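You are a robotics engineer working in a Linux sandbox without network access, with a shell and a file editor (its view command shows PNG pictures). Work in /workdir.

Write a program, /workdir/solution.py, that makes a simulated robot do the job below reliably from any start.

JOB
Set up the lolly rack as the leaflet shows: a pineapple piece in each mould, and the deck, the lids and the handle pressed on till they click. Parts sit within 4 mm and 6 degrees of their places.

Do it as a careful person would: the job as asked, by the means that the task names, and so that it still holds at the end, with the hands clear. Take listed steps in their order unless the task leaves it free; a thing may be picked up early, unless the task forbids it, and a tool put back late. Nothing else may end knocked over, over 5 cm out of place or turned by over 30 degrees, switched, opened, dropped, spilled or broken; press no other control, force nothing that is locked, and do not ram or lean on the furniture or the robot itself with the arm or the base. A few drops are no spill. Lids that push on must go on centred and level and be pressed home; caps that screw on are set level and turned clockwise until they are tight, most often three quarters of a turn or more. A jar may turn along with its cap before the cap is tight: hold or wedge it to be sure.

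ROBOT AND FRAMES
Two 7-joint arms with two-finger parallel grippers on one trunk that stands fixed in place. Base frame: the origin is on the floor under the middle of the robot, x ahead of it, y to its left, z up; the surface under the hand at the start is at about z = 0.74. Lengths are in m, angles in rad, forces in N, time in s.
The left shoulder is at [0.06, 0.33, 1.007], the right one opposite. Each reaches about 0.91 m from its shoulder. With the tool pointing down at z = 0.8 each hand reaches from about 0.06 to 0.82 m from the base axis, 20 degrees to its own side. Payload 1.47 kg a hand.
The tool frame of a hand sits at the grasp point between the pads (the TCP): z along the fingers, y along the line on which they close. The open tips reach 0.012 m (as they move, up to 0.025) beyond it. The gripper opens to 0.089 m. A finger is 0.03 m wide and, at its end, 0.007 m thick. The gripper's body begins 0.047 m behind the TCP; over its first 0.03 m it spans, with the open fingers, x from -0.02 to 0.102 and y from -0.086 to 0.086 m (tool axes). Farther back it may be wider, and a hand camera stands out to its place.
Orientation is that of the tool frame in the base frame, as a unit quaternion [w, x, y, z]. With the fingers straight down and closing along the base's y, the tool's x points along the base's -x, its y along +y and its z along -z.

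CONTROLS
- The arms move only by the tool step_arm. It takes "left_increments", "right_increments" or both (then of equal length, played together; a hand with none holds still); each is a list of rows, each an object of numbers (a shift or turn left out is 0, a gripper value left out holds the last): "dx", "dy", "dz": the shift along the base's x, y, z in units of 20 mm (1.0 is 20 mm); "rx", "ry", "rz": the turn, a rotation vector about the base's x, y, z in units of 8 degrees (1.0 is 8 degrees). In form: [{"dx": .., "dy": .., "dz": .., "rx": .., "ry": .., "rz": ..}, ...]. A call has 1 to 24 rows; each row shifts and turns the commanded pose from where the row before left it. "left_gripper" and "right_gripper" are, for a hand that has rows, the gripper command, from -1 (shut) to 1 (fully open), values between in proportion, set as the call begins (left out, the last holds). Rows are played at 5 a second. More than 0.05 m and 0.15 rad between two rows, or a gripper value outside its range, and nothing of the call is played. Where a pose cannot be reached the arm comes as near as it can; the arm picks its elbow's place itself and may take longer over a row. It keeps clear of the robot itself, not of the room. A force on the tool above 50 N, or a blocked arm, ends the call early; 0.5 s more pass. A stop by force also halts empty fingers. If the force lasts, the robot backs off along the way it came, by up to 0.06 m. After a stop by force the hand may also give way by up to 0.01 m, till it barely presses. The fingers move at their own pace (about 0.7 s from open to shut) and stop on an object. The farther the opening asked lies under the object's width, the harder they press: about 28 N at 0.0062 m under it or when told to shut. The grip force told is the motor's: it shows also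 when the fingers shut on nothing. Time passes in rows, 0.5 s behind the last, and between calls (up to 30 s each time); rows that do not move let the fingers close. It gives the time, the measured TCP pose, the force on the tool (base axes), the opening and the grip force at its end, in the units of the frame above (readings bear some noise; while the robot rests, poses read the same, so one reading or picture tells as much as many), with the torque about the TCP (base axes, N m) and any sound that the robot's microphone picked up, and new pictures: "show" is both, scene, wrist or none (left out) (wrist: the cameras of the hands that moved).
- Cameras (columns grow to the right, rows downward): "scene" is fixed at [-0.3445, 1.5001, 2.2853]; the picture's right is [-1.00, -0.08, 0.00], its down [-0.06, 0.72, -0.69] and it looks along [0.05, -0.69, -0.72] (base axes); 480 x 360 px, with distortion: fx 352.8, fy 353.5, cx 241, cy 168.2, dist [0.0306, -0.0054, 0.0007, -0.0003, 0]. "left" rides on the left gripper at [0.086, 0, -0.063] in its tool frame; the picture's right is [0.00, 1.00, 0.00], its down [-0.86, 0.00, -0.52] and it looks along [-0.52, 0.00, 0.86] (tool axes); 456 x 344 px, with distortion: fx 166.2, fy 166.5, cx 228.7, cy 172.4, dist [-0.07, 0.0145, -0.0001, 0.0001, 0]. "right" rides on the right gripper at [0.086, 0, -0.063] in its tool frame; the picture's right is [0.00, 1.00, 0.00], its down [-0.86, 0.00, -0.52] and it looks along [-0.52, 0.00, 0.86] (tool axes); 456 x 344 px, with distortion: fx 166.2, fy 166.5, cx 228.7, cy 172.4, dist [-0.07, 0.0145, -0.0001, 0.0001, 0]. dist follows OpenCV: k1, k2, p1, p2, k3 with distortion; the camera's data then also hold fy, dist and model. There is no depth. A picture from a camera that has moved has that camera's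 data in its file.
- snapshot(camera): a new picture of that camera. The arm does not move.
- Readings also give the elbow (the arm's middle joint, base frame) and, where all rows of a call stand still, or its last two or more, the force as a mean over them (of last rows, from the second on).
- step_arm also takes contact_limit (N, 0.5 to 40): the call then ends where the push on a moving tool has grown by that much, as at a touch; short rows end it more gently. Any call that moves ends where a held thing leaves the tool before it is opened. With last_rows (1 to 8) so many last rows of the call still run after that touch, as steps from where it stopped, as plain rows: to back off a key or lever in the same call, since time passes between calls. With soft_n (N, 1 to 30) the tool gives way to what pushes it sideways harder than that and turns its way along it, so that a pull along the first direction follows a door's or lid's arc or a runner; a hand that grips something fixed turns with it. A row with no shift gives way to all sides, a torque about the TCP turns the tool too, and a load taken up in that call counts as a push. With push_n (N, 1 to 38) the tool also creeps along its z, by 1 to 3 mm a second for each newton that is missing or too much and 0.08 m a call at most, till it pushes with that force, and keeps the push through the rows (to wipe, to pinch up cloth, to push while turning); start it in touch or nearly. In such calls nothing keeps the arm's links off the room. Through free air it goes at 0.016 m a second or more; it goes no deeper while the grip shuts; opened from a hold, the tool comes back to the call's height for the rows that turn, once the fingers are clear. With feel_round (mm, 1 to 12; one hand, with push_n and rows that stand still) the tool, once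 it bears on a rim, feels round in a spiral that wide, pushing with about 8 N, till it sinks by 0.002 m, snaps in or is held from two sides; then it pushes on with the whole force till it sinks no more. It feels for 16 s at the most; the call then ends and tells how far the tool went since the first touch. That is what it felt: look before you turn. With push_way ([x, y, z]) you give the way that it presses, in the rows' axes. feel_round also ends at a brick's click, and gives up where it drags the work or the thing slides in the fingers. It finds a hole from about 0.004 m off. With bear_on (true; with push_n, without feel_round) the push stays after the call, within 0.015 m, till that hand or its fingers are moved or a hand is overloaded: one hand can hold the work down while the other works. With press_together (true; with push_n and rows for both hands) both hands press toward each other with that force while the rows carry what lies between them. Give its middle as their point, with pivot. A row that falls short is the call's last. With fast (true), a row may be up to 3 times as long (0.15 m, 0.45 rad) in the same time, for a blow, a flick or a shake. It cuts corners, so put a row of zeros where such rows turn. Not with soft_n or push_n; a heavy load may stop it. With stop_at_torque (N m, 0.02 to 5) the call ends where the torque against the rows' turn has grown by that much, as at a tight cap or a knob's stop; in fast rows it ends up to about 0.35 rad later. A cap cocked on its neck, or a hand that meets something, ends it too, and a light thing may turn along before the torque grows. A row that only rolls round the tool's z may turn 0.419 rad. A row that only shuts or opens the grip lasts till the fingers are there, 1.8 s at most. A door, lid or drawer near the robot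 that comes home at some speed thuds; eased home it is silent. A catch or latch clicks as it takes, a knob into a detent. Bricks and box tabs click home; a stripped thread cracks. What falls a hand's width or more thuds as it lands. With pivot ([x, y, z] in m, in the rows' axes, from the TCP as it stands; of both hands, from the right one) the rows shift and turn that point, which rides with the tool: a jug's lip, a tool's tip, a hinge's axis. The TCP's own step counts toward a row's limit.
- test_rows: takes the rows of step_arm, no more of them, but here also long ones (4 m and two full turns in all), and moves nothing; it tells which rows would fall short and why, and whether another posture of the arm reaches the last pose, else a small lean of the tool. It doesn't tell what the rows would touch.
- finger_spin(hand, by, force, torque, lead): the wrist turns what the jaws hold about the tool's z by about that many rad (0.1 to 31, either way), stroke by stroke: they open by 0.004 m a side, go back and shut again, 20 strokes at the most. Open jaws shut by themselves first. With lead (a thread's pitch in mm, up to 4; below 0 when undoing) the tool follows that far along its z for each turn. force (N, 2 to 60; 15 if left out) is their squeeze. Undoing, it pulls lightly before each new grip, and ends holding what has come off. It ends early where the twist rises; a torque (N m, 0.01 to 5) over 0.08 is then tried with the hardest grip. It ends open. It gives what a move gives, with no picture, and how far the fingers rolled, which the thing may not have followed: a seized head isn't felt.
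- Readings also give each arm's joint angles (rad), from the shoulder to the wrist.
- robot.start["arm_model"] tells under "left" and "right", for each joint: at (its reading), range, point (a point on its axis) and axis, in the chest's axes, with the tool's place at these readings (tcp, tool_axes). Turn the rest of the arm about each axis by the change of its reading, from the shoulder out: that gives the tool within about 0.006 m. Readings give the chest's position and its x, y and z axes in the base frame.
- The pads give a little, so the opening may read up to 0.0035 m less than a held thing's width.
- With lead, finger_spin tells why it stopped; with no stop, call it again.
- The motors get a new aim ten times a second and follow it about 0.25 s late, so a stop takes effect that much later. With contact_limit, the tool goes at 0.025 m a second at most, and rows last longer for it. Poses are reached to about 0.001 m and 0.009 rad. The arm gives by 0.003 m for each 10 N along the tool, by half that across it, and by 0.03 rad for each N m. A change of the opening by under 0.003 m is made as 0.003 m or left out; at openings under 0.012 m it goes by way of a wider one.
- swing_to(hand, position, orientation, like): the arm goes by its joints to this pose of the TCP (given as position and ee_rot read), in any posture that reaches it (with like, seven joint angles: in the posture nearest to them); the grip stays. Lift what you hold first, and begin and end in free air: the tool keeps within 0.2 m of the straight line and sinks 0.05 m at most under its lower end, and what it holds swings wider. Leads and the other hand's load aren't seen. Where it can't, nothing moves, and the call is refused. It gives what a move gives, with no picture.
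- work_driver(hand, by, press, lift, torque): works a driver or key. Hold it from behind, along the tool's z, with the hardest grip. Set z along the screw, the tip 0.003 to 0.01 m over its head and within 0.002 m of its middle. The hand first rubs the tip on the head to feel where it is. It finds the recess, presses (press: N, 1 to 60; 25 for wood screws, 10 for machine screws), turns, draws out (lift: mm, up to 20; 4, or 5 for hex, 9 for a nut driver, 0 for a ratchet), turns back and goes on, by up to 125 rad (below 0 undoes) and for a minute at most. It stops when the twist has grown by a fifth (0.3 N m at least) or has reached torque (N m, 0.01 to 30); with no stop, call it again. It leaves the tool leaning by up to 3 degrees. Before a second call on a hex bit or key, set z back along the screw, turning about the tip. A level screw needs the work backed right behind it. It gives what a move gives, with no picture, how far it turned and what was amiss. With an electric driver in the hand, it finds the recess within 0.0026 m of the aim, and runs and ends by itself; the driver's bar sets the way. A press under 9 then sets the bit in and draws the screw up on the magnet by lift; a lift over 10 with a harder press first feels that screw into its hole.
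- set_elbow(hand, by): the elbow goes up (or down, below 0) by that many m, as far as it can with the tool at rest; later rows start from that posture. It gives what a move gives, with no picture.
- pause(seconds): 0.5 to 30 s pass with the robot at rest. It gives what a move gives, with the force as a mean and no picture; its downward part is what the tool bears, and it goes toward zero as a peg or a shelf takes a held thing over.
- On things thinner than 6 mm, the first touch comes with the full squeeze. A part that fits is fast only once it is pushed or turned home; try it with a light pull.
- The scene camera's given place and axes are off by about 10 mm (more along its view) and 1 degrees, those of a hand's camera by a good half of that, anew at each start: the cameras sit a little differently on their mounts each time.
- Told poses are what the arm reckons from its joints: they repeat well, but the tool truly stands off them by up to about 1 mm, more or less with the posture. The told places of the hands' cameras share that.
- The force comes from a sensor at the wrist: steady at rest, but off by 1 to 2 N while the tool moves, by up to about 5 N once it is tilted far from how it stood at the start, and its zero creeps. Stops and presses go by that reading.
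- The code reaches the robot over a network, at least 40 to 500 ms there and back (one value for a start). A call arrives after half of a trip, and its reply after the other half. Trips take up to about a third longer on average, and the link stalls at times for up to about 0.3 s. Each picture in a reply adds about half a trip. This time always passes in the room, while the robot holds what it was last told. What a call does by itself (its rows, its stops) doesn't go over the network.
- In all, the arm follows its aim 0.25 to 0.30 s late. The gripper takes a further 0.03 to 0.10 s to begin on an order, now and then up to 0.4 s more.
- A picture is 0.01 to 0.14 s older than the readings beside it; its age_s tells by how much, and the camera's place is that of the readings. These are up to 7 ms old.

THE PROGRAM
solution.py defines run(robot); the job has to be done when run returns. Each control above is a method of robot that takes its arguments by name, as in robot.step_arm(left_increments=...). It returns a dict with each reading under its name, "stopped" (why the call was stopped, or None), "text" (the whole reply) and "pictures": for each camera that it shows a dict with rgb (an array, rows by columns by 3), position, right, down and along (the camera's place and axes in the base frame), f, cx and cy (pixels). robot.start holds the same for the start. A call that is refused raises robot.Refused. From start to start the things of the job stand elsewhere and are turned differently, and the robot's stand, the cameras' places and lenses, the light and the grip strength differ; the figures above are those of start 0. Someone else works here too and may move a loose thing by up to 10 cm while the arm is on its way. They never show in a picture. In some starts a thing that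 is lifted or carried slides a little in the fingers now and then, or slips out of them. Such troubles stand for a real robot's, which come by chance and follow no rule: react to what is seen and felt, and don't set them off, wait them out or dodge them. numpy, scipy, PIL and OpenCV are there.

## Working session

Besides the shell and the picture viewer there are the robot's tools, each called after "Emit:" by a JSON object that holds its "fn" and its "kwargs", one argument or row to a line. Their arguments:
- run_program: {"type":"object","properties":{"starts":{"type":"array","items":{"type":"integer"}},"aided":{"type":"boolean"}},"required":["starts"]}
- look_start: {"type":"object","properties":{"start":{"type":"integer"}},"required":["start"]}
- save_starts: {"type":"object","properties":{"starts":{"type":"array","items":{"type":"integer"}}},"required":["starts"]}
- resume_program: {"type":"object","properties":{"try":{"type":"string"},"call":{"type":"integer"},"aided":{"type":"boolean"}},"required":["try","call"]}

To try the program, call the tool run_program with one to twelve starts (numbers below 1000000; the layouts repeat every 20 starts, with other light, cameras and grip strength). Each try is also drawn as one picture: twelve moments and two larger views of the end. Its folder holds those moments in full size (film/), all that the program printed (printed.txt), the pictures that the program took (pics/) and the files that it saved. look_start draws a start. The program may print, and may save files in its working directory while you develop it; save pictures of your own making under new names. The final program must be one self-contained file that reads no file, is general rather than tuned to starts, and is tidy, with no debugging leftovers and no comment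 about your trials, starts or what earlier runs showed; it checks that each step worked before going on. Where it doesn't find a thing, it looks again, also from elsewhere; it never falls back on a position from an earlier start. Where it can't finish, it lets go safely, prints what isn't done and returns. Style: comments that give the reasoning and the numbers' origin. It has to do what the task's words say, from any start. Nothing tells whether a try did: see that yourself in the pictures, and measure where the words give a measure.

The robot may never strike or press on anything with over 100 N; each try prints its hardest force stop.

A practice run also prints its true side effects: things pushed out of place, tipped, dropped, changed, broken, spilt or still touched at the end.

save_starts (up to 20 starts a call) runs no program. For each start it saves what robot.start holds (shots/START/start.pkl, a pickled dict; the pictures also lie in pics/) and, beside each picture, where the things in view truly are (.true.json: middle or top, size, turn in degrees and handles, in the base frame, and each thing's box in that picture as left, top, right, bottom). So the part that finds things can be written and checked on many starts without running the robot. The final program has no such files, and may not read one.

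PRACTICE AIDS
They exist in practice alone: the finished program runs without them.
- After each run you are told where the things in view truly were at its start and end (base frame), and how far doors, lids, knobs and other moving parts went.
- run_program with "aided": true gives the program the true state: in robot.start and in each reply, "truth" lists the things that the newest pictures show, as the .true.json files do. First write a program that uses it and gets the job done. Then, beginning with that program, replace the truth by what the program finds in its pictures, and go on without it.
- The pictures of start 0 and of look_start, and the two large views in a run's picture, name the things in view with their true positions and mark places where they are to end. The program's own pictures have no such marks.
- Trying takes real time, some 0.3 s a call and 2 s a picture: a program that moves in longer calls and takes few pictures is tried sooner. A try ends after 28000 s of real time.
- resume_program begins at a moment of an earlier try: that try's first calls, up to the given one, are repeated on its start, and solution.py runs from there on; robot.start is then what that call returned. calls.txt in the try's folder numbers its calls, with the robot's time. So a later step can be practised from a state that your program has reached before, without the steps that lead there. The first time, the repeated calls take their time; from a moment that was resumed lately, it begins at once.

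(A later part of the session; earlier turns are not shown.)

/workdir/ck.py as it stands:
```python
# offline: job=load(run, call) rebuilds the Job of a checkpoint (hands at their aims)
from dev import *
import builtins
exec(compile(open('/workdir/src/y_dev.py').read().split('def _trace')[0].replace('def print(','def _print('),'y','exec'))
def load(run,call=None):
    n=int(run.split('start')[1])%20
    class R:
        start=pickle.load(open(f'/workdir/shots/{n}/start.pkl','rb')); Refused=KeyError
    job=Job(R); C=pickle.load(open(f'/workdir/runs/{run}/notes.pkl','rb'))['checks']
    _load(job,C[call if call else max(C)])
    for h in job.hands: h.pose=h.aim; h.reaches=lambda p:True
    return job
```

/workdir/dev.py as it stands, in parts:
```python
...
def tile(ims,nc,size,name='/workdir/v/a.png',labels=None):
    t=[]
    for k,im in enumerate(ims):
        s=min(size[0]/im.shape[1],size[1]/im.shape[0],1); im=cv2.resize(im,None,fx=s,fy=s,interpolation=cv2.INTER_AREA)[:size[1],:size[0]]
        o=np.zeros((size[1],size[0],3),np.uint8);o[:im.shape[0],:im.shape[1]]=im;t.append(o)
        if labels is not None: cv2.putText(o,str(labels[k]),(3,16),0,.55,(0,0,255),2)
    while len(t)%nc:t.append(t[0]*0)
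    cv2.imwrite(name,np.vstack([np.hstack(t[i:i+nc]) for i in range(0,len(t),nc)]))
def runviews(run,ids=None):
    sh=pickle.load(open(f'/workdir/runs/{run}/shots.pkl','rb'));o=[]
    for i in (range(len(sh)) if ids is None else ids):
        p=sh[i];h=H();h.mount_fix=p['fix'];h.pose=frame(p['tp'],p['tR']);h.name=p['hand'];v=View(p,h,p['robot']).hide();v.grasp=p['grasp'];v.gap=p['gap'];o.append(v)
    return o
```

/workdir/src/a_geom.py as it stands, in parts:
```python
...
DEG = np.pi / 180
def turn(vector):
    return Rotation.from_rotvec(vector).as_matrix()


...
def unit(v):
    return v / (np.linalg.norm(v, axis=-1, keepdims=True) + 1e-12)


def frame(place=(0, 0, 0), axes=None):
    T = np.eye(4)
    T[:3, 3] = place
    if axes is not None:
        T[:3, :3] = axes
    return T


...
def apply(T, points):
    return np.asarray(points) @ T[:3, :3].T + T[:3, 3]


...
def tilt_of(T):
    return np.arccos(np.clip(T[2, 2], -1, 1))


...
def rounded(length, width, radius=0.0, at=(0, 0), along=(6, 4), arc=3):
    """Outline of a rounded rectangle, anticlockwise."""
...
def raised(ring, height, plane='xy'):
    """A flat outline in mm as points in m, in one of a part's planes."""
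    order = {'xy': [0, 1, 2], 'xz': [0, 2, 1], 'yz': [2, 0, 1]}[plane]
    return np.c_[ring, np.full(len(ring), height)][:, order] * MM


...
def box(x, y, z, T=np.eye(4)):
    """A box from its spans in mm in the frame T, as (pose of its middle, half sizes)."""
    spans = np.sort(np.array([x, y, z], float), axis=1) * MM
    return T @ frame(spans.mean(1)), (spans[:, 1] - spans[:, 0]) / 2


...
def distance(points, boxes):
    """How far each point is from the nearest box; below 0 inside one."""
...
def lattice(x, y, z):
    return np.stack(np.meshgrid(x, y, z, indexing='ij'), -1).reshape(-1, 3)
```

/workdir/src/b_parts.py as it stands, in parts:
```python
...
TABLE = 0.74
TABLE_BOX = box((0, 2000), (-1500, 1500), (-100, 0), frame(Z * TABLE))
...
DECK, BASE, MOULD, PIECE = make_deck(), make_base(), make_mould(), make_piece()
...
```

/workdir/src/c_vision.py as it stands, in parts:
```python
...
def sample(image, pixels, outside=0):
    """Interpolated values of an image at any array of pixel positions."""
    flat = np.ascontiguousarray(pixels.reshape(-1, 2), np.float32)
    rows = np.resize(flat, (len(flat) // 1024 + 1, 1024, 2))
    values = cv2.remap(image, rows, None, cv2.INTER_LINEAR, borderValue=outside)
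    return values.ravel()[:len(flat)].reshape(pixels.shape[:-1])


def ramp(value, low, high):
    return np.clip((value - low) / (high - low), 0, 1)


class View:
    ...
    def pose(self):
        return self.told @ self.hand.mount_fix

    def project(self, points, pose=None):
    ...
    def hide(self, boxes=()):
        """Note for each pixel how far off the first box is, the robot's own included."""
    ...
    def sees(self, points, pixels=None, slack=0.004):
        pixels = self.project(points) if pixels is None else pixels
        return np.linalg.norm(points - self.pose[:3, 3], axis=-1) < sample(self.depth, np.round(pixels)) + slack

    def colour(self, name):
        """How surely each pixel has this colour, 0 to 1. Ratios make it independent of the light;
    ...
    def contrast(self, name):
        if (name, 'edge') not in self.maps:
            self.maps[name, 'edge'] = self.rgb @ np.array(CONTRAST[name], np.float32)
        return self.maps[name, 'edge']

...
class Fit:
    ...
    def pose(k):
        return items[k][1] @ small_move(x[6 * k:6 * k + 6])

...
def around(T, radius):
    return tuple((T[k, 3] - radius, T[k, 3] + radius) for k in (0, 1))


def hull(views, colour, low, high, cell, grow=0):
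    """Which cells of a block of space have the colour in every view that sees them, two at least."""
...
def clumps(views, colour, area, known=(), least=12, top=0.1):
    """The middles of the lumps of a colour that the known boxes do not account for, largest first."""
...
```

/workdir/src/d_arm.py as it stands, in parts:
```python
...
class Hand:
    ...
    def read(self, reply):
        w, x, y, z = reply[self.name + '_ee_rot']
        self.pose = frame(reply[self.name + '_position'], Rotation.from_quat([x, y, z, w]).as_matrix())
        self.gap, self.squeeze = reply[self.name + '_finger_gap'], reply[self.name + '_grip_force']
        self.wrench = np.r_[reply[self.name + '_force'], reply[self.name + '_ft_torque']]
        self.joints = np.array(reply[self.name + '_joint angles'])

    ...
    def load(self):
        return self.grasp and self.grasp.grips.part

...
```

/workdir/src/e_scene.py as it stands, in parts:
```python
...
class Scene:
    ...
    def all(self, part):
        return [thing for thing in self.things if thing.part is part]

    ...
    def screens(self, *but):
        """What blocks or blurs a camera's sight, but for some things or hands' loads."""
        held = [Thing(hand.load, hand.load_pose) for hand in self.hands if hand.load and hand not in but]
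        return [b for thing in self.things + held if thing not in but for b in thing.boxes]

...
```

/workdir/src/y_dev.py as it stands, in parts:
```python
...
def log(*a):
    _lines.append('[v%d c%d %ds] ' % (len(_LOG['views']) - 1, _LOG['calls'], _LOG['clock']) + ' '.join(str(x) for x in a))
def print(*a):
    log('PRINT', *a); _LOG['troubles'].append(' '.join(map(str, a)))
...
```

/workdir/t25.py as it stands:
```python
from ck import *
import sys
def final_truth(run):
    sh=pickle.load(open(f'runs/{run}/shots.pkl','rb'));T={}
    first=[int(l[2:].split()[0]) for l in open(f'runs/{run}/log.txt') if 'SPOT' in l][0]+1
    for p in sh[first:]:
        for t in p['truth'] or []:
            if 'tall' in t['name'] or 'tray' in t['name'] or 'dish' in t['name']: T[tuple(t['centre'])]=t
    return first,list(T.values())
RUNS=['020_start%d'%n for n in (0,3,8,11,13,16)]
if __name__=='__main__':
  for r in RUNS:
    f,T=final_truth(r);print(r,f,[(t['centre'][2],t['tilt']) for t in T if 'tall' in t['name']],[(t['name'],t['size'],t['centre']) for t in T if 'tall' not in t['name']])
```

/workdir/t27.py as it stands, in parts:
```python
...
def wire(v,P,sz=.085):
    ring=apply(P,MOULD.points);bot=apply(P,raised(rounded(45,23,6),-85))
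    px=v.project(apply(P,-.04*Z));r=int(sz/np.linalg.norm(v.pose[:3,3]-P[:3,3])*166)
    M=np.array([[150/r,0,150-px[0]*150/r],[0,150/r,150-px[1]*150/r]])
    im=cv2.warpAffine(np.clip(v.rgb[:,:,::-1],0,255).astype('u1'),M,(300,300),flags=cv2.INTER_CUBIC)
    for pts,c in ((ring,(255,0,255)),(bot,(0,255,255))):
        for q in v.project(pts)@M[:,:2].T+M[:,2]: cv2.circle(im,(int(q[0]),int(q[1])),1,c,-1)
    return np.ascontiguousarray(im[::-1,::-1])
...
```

View /workdir/v/a.png

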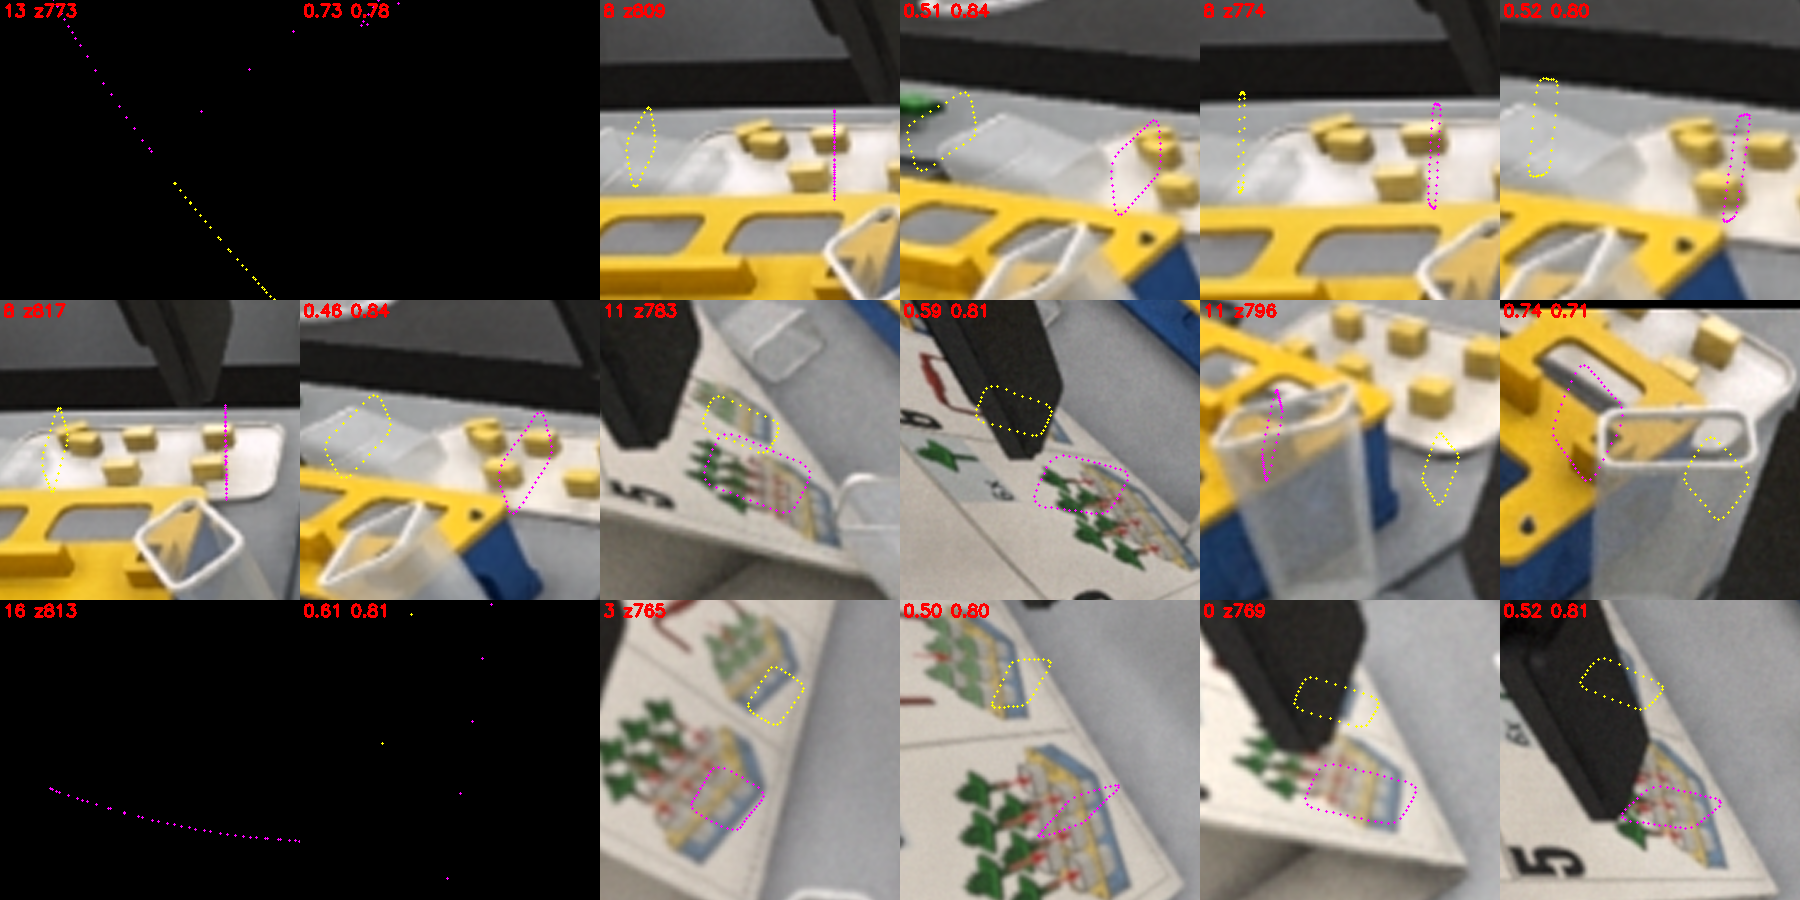

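```bash
cd /workdir && cat > m9.py <<'E'
RIM = MOULD.points[::2], MOULD.tangents[::2]
WALL = np.vstack([raised(rounded(52 + 0.1 * z, 30 + 0.1 * z, 7, along=(2, 1), arc=1), z) for z in (0, -42, -84)])


def mould_match(views, places, axes):
    """How well moulds in these poses agree with the views: for the rim, the share that shows as a
    bright line, and for the body, the share of its sides that are paler than what lies beside them."""
    ring, along = places[:, None] + RIM[0] @ axes.swapaxes(1, 2), RIM[1] @ axes.swapaxes(1, 2)
    depths = np.linspace(-0.012, -0.078, 6)
    spine = places[:, None] + depths[:, None] * axes[:, None, :, 2]
    sums = np.zeros((4, len(places)))
    for view in views:
        def light(points):
            return np.log(sample(view.contrast('rim'), view.project(points)) + 25)
        eye = view.pose[:3, 3]
        aside = 0.018 * np.cross(along, ring - eye) / np.maximum(np.linalg.norm(np.cross(along, unit(ring - eye)), axis=-1, keepdims=True), 0.01)
        seen = view.sees(ring)
        ridge = light(ring) - np.maximum(light(ring + aside), light(ring - aside))
        sums[:2] += (seen * np.tanh(np.maximum(ridge, 0) / 0.1) * ramp(light(ring), 4.8, 5)).mean(1), seen.mean(1)
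        across = unit(np.cross(axes[:, :, 2], places - eye))
        # Half the body's width as seen: its rounded section tapers by 3 degrees a side.
        sides = np.abs((across[:, None] @ axes)[:, 0, :2])
        half = (sides @ (0.019, 0.008) + 0.007)[:, None] + 0.052 * depths * sides.sum(1)[:, None] ** 0.5
        for side in (across, -across):
            inner, outer = (spine + (half + step)[..., None] * side[:, None] for step in (-0.0018, 0.0018))
            seen = view.sees(outer)
            sums[2:] += (seen * np.tanh((light(inner) - light(outer)) / 0.08)).mean(1) / 2, seen.mean(1) / 2
    return sums[::2] / (np.maximum(sums[1::2], 2) + 0.3)


def breed(cost_of, places, axes, size, rounds=50):
    cost, chance = cost_of(places, axes), np.random.default_rng(0)
    for k in range(rounds):
        if k in (0, 8, 20):
            keep = np.argsort(cost)[:len(cost) // 4]
            places, axes, cost = places[keep], axes[keep], cost[keep]
        step = chance.normal(size=(len(cost), 6)) * 0.25 * 0.96 ** k
        new_places, new_axes = places + step[:, :3] * size / 4, turn(step[:, 3:]) @ axes
        new_cost = cost_of(new_places, new_axes)
        better = new_cost < cost
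        places[better], axes[better], cost[better] = new_places[better], new_axes[better], new_cost[better]
        if k > 30 and k % 8 == 0:
            order = np.argsort(cost)[np.arange(len(cost)) // 2]
            places, axes, cost = places[order], axes[order], cost[order]
    order = np.argsort(cost)
    return places[order], axes[order], cost[order]


def locate_mould(views, point, known=()):
    low, cell = point - 0.04, 0.002
    known = [b for b in known if distance(point[None], [b])[0] < 0.12]
    seeds = low + cell * np.argwhere(hull(views, 'rim', low, point + 0.04, cell, grow=1))
    seeds = seeds[(seeds[:, 2] > TABLE + 0.012) & (distance(seeds, known) > 0.003)]
    if len(seeds) < 5: return None
    chance = np.random.default_rng(len(seeds))
    N = 20000
    lying = Rotation.from_euler('zxz', np.c_[chance.choice((0, 90), N), np.full(N, 87), chance.uniform(0, 360, N)], degrees=True)
    axes = (lying * Rotation.from_rotvec(chance.normal(size=(N, 3)) * chance.choice((0.1, 1), (N, 1)))).as_matrix()
    places = chance.choice(seeds, N) - (axes @ chance.choice(MOULD.points, N)[..., None])[..., 0]
    def fault(places, axes):
        wall = places[:, None] + WALL @ axes.swapaxes(1, 2)
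        gap = distance(wall, known + [box((0, 2000), (-1500, 1500), (-100, 0), frame(Z * TABLE))]).min(1)
        return 40 * np.maximum(-0.002 - gap, 0) + 20 * np.maximum(gap - 0.021, 0)
    def cost_of(places, axes):
        return fault(places, axes) - mould_match(views, places, axes).T @ (1.5, 1)
    keep = np.flatnonzero(fault(places, axes) < 0.2)[:4000]
    if len(keep) < 200: return None
    places, axes, cost = breed(cost_of, places[keep], axes[keep], 0.05, 80)
    return frame(places[0], axes[0]), mould_match(views, places[:1], axes[:1])[:, 0]
E
cat > t26.py <<'E'
from t25 import *
exec(open('m9.py').read())
from multiprocessing import Pool
def one(r):
    f,T=final_truth(r);T=[t for t in T if 'tall' in t['name'] and t['centre'][2]>.7]
    job=load(r);V=runviews(r,range(f,f+24));out=[]
    job.things=[t for t in job.things if t.part is not MOULD]
    for v in V: v.hide(job.screens())
    C=np.array([t['centre'] for t in T])
    for k in range(6):
        vs=V[4*k:4*k+4]
        aim=np.array([float(x) for x in [l for l in open(f'/workdir/runs/{r}/log.txt') if 'SPOT' in l][k].split('[')[2].strip()[:-1].split()])
        t0=time.time()
        L=clumps(vs,'rim',around(frame(aim),.2),job.screens()+[box((0,2000),(-2000,2000),(-10,6),frame(Z*TABLE))],least=6)
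        near=[i for i,c in enumerate(C) if np.linalg.norm((c-aim)[:2])<.16]
        for p in L[:10]:
            o=locate_mould(vs,p,job.screens())
            if o is None: continue
            P,s=o;mid=apply(P,-.0425*Z);d=np.linalg.norm(C-mid,axis=1);i=d.argmin()
            out.append((r,k,P,s,i,d[i]*1000,tilt_of(P)/DEG-T[i]['tilt'],np.linalg.norm((mid-aim)[:2])))
        out.append((r,k,None,near,time.time()-t0,len(L)))
    return out
if __name__=='__main__':
    O=sum(Pool(2).map(one,RUNS),[]);pickle.dump(O,open('o26.pkl','wb'))
    R=[o for o in O if o[2] is not None]
    sc=lambda o:o[3]@(1.5,1)
    for name,sel in (('good<4',lambda o:o[5]<4 and abs(o[6])<8),('near<30',lambda o:o[5]<30 and not(o[5]<4 and abs(o[6])<8)),('ghost',lambda o:o[5]>=30)):
        S=sorted([o for o in R if sel(o)],key=sc,reverse=True);print(name,len(S),' '.join('%.0f/%.0f'%tuple(o[3]*100) for o in (S if name[0]=='g' and name[1]=='o' else S[:16])))
    for o in O:
        if o[2] is None:
            for i in o[3]:
                b=sorted([x for x in R if x[:2]==o[:2] and x[4]==i and x[5]<30],key=sc)
                if not b or b[-1][5]>4: print('miss',o[0][4:],o[1],i,b and '%.0fmm %.0f/%.0f'%(b[-1][5],*b[-1][3]*100),end='; ')
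    print('\nwanted',sum(len(o[3]) for o in O if o[2] is None),'time',np.mean([o[4] for o in O if o[2] is None]))
E
time python t26.py
```

```text
good<4 70 92/61 78/75 79/74 78/74 72/80 62/88 58/91 61/87 59/89 59/88 54/91 52/91 53/89 54/87 61/76 61/73 67/62 49/89 55/79 55/79 48/89 55/77 57/74 52/80 47/88 48/85 47/86 59/68 49/79 45/85 56/67 40/91 89/17 39/88 44/80 45/78 47/74 47/73 37/89 68/41 44/77 38/86 90/5 42/76 34/87 55/56 47/67 42/74 31/89 68/34 39/76 51/55 37/76 30/85 38/74 42/67 29/85 51/49 52/48 43/62 28/82 25/87 42/59 37/66 36/66 39/61 42/56 39/58 46/39 29/62
near<30 34 50/89 58/72 68/45 45/74 48/71 41/81 48/69 37/81 49/63 39/77 56/42 25/80 43/51 47/45 36/60 26/75
ghost 137 93/29 81/3 63/29 31/76 41/57 59/30 50/42 28/75 41/55 19/85 18/87 24/77 58/25 23/77 31/65 28/67
miss start0 3 2 []; miss start0 5 2 []; miss start3 2 0 []; miss start3 3 2 []; miss start3 4 4 []; miss start8 2 3 20mm 52/28; miss start8 4 3 []; miss start8 5 3 19mm 42/48; miss start11 0 1 4mm 22/74; miss start11 2 0 16mm 43/51; miss start11 4 1 []; miss start13 1 1 11mm 58/72; miss start13 3 2 []; miss start13 4 3 []; miss start13 5 3 []; miss start16 0 4 6mm 49/63; miss start16 0 5 []; miss start16 4 1 9mm 48/69; miss start16 4 3 4mm 68/45; 
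wanted 58 time 7.084460927380456
real	2m12.111s
user	4m8.329s
sys	0m5.259s
```

```bash
cd /workdir && cat > t28.py <<'E'
from t27 import *
O=pickle.load(open('o26.pkl','rb'));R=[o for o in O if o[2] is not None]
ims=[];lab=[]
for r,k,i in ((0,3,2),(3,2,0),(3,3,2),(3,4,4),(8,4,3),(13,3,2),(13,4,3),(16,0,5),(11,4,1),(13,1,1)):
    r='020_start%d'%r;f,T=final_truth(r);T=[t for t in T if 'tall' in t['name'] and t['centre'][2]>.7]
    vs=runviews(r,range(f+4*k,f+4*k+4));c=np.array(T[i]['centre'])
    B=sorted([o for o in R if o[0]==r and o[4]==i and o[5]<4],key=lambda o:-o[3].sum())
    P=B[0][2] if B else frame(c+.04*Z)
    ims+=[wire(v,P) for v in vs];lab+=['%s %d'%(r[9:],k)]+['']*3
tile(ims,8,(220,220),labels=lab)
E
python t28.py
```

```text
(no output)
```

View /workdir/v/a.png

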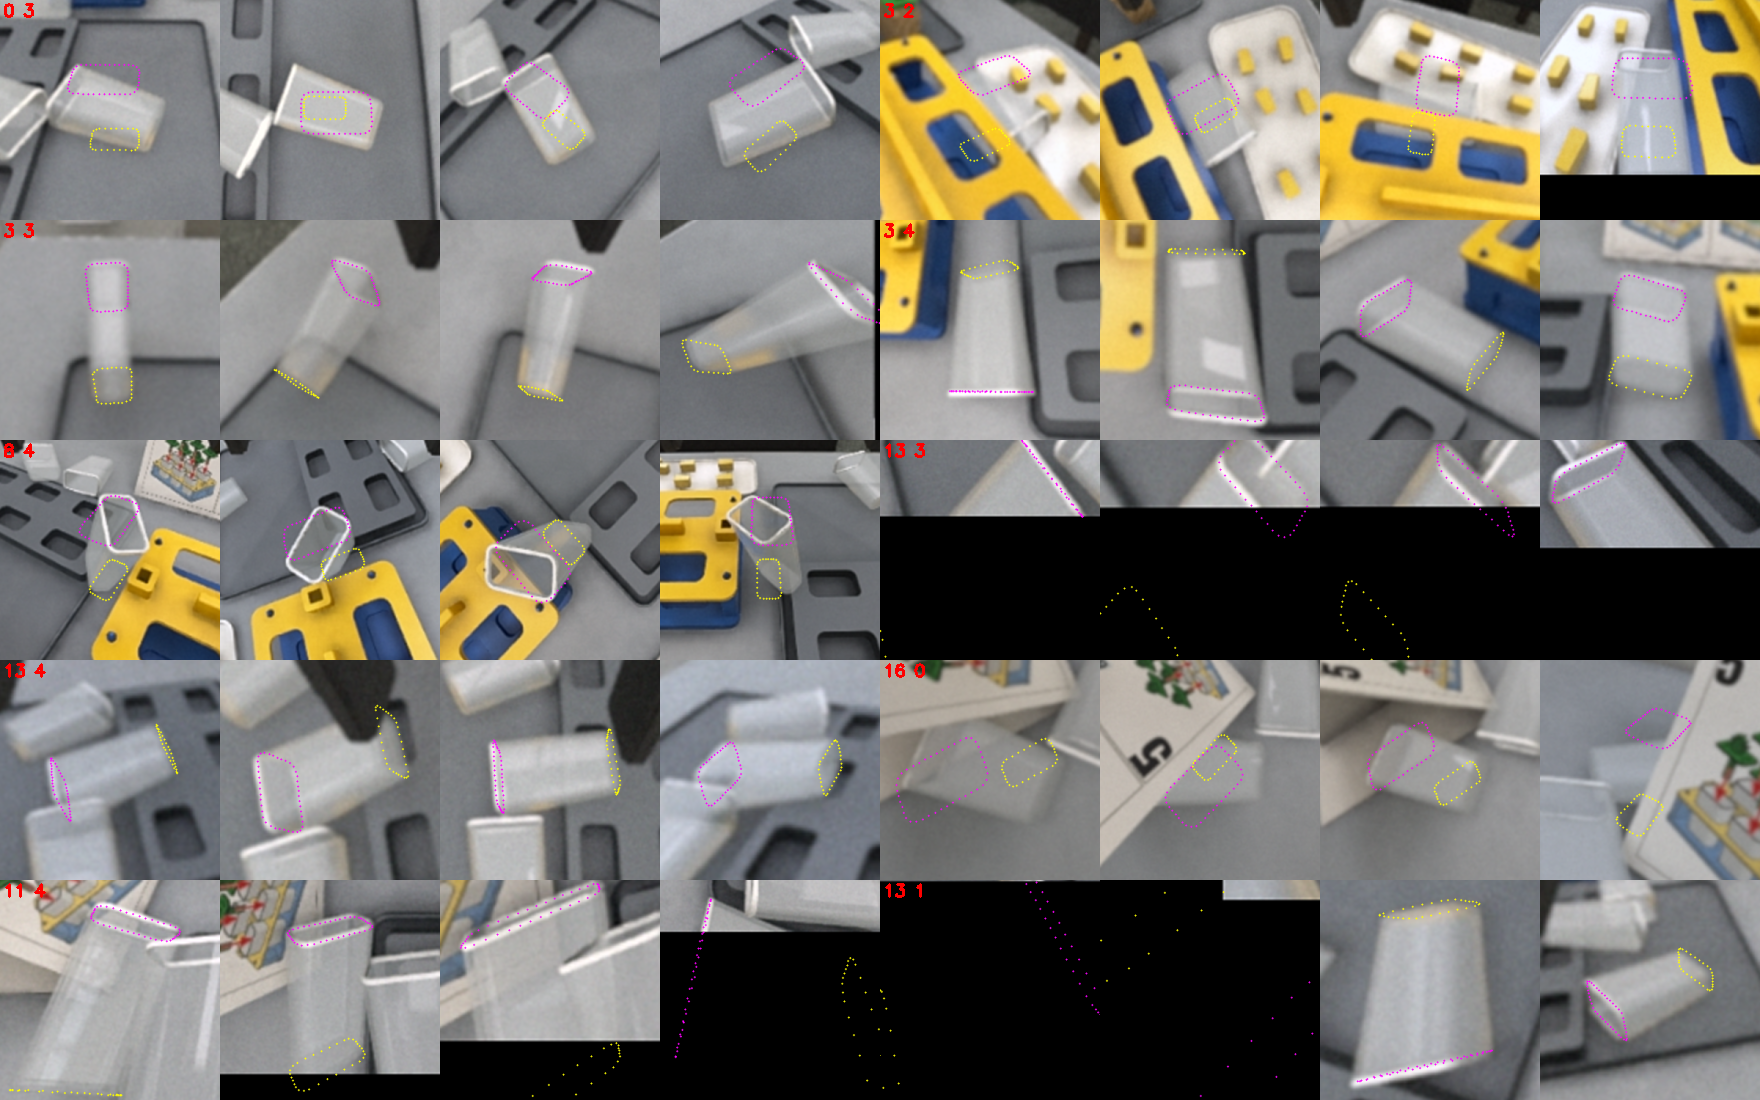

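```bash
cd /workdir && python - <<'E'
s=open('m9.py').read()
s=s[:s.index('def locate_mould')]+'''def locate_moulds(views, point, radius, solid, most):
    """(Score, pose), best first, for moulds that lie anyhow within a radius of a point. Poses are bred
    from the spots in space that show as a bright line in most views."""
    seeds = lattice(*(np.arange(-radius, radius, 0.003) + point[k] for k in (0, 1)), TABLE + np.arange(0.018, 0.12, 0.003))
    bright, count = np.zeros((2, len(seeds)))
    for view in views:
        pixels = view.project(seeds)
        seen = view.sees(seeds, pixels, slack=0)
        bright += seen * sample(cv2.dilate(view.colour('rim'), np.ones((2, 2), np.uint8)), pixels)
        count += seen
    bright /= np.maximum(count, 3)
    seeds = seeds[np.argsort(-bright)[:(bright > 0.55).sum()]]
    seeds = seeds[distance(seeds, solid) > 0.004]
    chance, found, N = np.random.default_rng(len(seeds)), [], 20000
    for _ in range(3 * most):
        if len(found) == most or not len(seeds):
            break
        near = np.linalg.norm(seeds - seeds[0], axis=1) < 0.035
        boxes = [b for b in solid + [TABLE_BOX] if distance(seeds[:1], [b])[0] < 0.14]
        some, seeds = seeds[near], seeds[~near]

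        def fault(places, axes):
            gap = distance(places[:, None] + WALL @ axes.swapaxes(1, 2), boxes).min(1)
            return 40 * np.maximum(-0.002 - gap, 0) + 20 * np.maximum(gap - 0.021, 0)
        rests = np.c_[chance.choice((0, 90), N), chance.choice((87, 87, 0), N), chance.uniform(0, 360, N)]
        axes = turn(chance.normal(size=(N, 3)) * chance.choice((0.1, 0.4), (N, 1))) @ Rotation.from_euler('zxz', rests, degrees=True).as_matrix()
        places = chance.choice(some, N) - (axes @ chance.choice(MOULD.points, N)[..., None])[..., 0]
        keep = np.flatnonzero(fault(places, axes) < 0.2)[:4000]
        if len(some) >= 6 and len(keep) >= 200:
            places, axes, cost = breed(lambda *pose: fault(*pose) - mould_match(views, *pose).T @ (1.5, 1), places[keep], axes[keep], 0.05, 80)
            found.append((-cost[0], frame(places[0], axes[0])))
    return sorted(found, key=lambda pair: -pair[0])
'''
open('m9.py','w').write(s)
E
cat > t26.py <<'E'
from t25 import *
exec(open('m9.py').read())
from multiprocessing import Pool
def one(r):
    f,T=final_truth(r);T=[t for t in T if 'tall' in t['name'] and t['centre'][2]>.7]
    job=load(r);V=runviews(r,range(f,f+24));out=[]
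    job.things=[t for t in job.things if t.part is not MOULD]
    for v in V: v.hide(job.screens())
    C=np.array([t['centre'] for t in T])
    for k in range(6):
        vs=V[4*k:4*k+4]
        aim=np.array([float(x) for x in [l for l in open(f'/workdir/runs/{r}/log.txt') if 'SPOT' in l][k].split('[')[2].strip()[:-1].split()])
        t0=time.time()
        L=locate_moulds(vs,aim,.2,job.screens(),12)
        near=[i for i,c in enumerate(C) if np.linalg.norm((c-aim)[:2])<.16]
        for s,P in L:
            mid=apply(P,-.0425*Z)
            more=sorted([v for v in V if v not in vs and v.sees(np.array([mid,P[:3,3]])).all()],key=lambda v:np.linalg.norm(v.pose[:3,3]-mid))[:6:2]
            s2=0
            if s>.9:
                L2=locate_moulds(vs+more,P[:3,3],.04,job.screens(),2)
                if L2: s2,P=L2[0]
            mid=apply(P,-.0425*Z);d=np.linalg.norm(C-mid,axis=1);i=d.argmin()
            out.append((r,k,P,np.array([s,s2]),i,d[i]*1000,tilt_of(P)/DEG-T[i]['tilt'],np.linalg.norm((mid-aim)[:2])))
        out.append((r,k,None,near,time.time()-t0,len(L)))
    return out
if __name__=='__main__':
    O=sum(Pool(2).map(one,RUNS),[]);pickle.dump(O,open('o26.pkl','wb'))
    R=[o for o in O if o[2] is not None]
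    sc=lambda o:o[3][1]
    for name,sel in (('good<4',lambda o:o[5]<4 and abs(o[6])<8),('near<30',lambda o:o[5]<30 and not(o[5]<4 and abs(o[6])<8)),('ghost',lambda o:o[5]>=30)):
        S=sorted([o for o in R if sel(o)],key=sc,reverse=True);print(name,len(S),' '.join('%.0f/%.0f'%tuple(o[3]*100)+('(%.0f)'%o[5])*(name[0]=='n') for o in (S[::4]+S[-8:] if name[0]=='g' and name[1]=='o' else S[:12])))
    for o in O:
        if o[2] is None:
            for i in o[3]:
                b=sorted([x for x in R if x[:2]==o[:2] and x[4]==i and x[5]<30],key=sc)
                if not b or b[-1][5]>4: print('miss',o[0][4:],o[1],i,b and '%.0fmm %.0f/%.0f'%(b[-1][5],*b[-1][3]*100),end='; ')
    print('\nwanted',sum(len(o[3]) for o in O if o[2] is None),'time',np.mean([o[4] for o in O if o[2] is None]))
E
time timeout 570 python t26.py
```

```text
good<4 152 141/210 200/207 172/200 179/198 191/190 189/184 163/181 172/180 176/179 155/178 141/175 156/174 179/174 179/173 164/172 136/171 167/170 163/169 175/168 153/166 104/164 95/163 158/160 158/158 132/157 143/152 122/150 141/146 151/145 150/141 140/134 115/129 120/126 132/124 137/123 117/121 104/116 109/115 104/116 102/115 115/115 105/115 109/115 110/115 116/113 109/83
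near<30 17 96/185(4) 132/142(7) 97/96(17) 96/89(8) 95/85(5) 92/68(18) 90/0(24) 89/0(25) 88/0(8) 88/0(19) 88/0(26) 71/0(28)
ghost 212 96/132 114/126 107/126 98/126 102/125 116/124 105/124 96/124 96/123 109/123 93/123 107/123
miss start0 3 2 []; miss start0 4 3 []; miss start0 5 2 []; miss start0 5 3 []; miss start3 2 0 8mm 96/89; miss start11 0 1 []; miss start11 4 1 []; miss start11 5 1 []; miss start13 3 3 []; miss start13 4 3 []; miss start13 5 3 []; miss start16 0 5 []; miss start16 4 3 4mm 96/185; 
wanted 58 time 30.09288293785519
real	9m14.498s
user	17m34.854s
sys	0m11.038s
```

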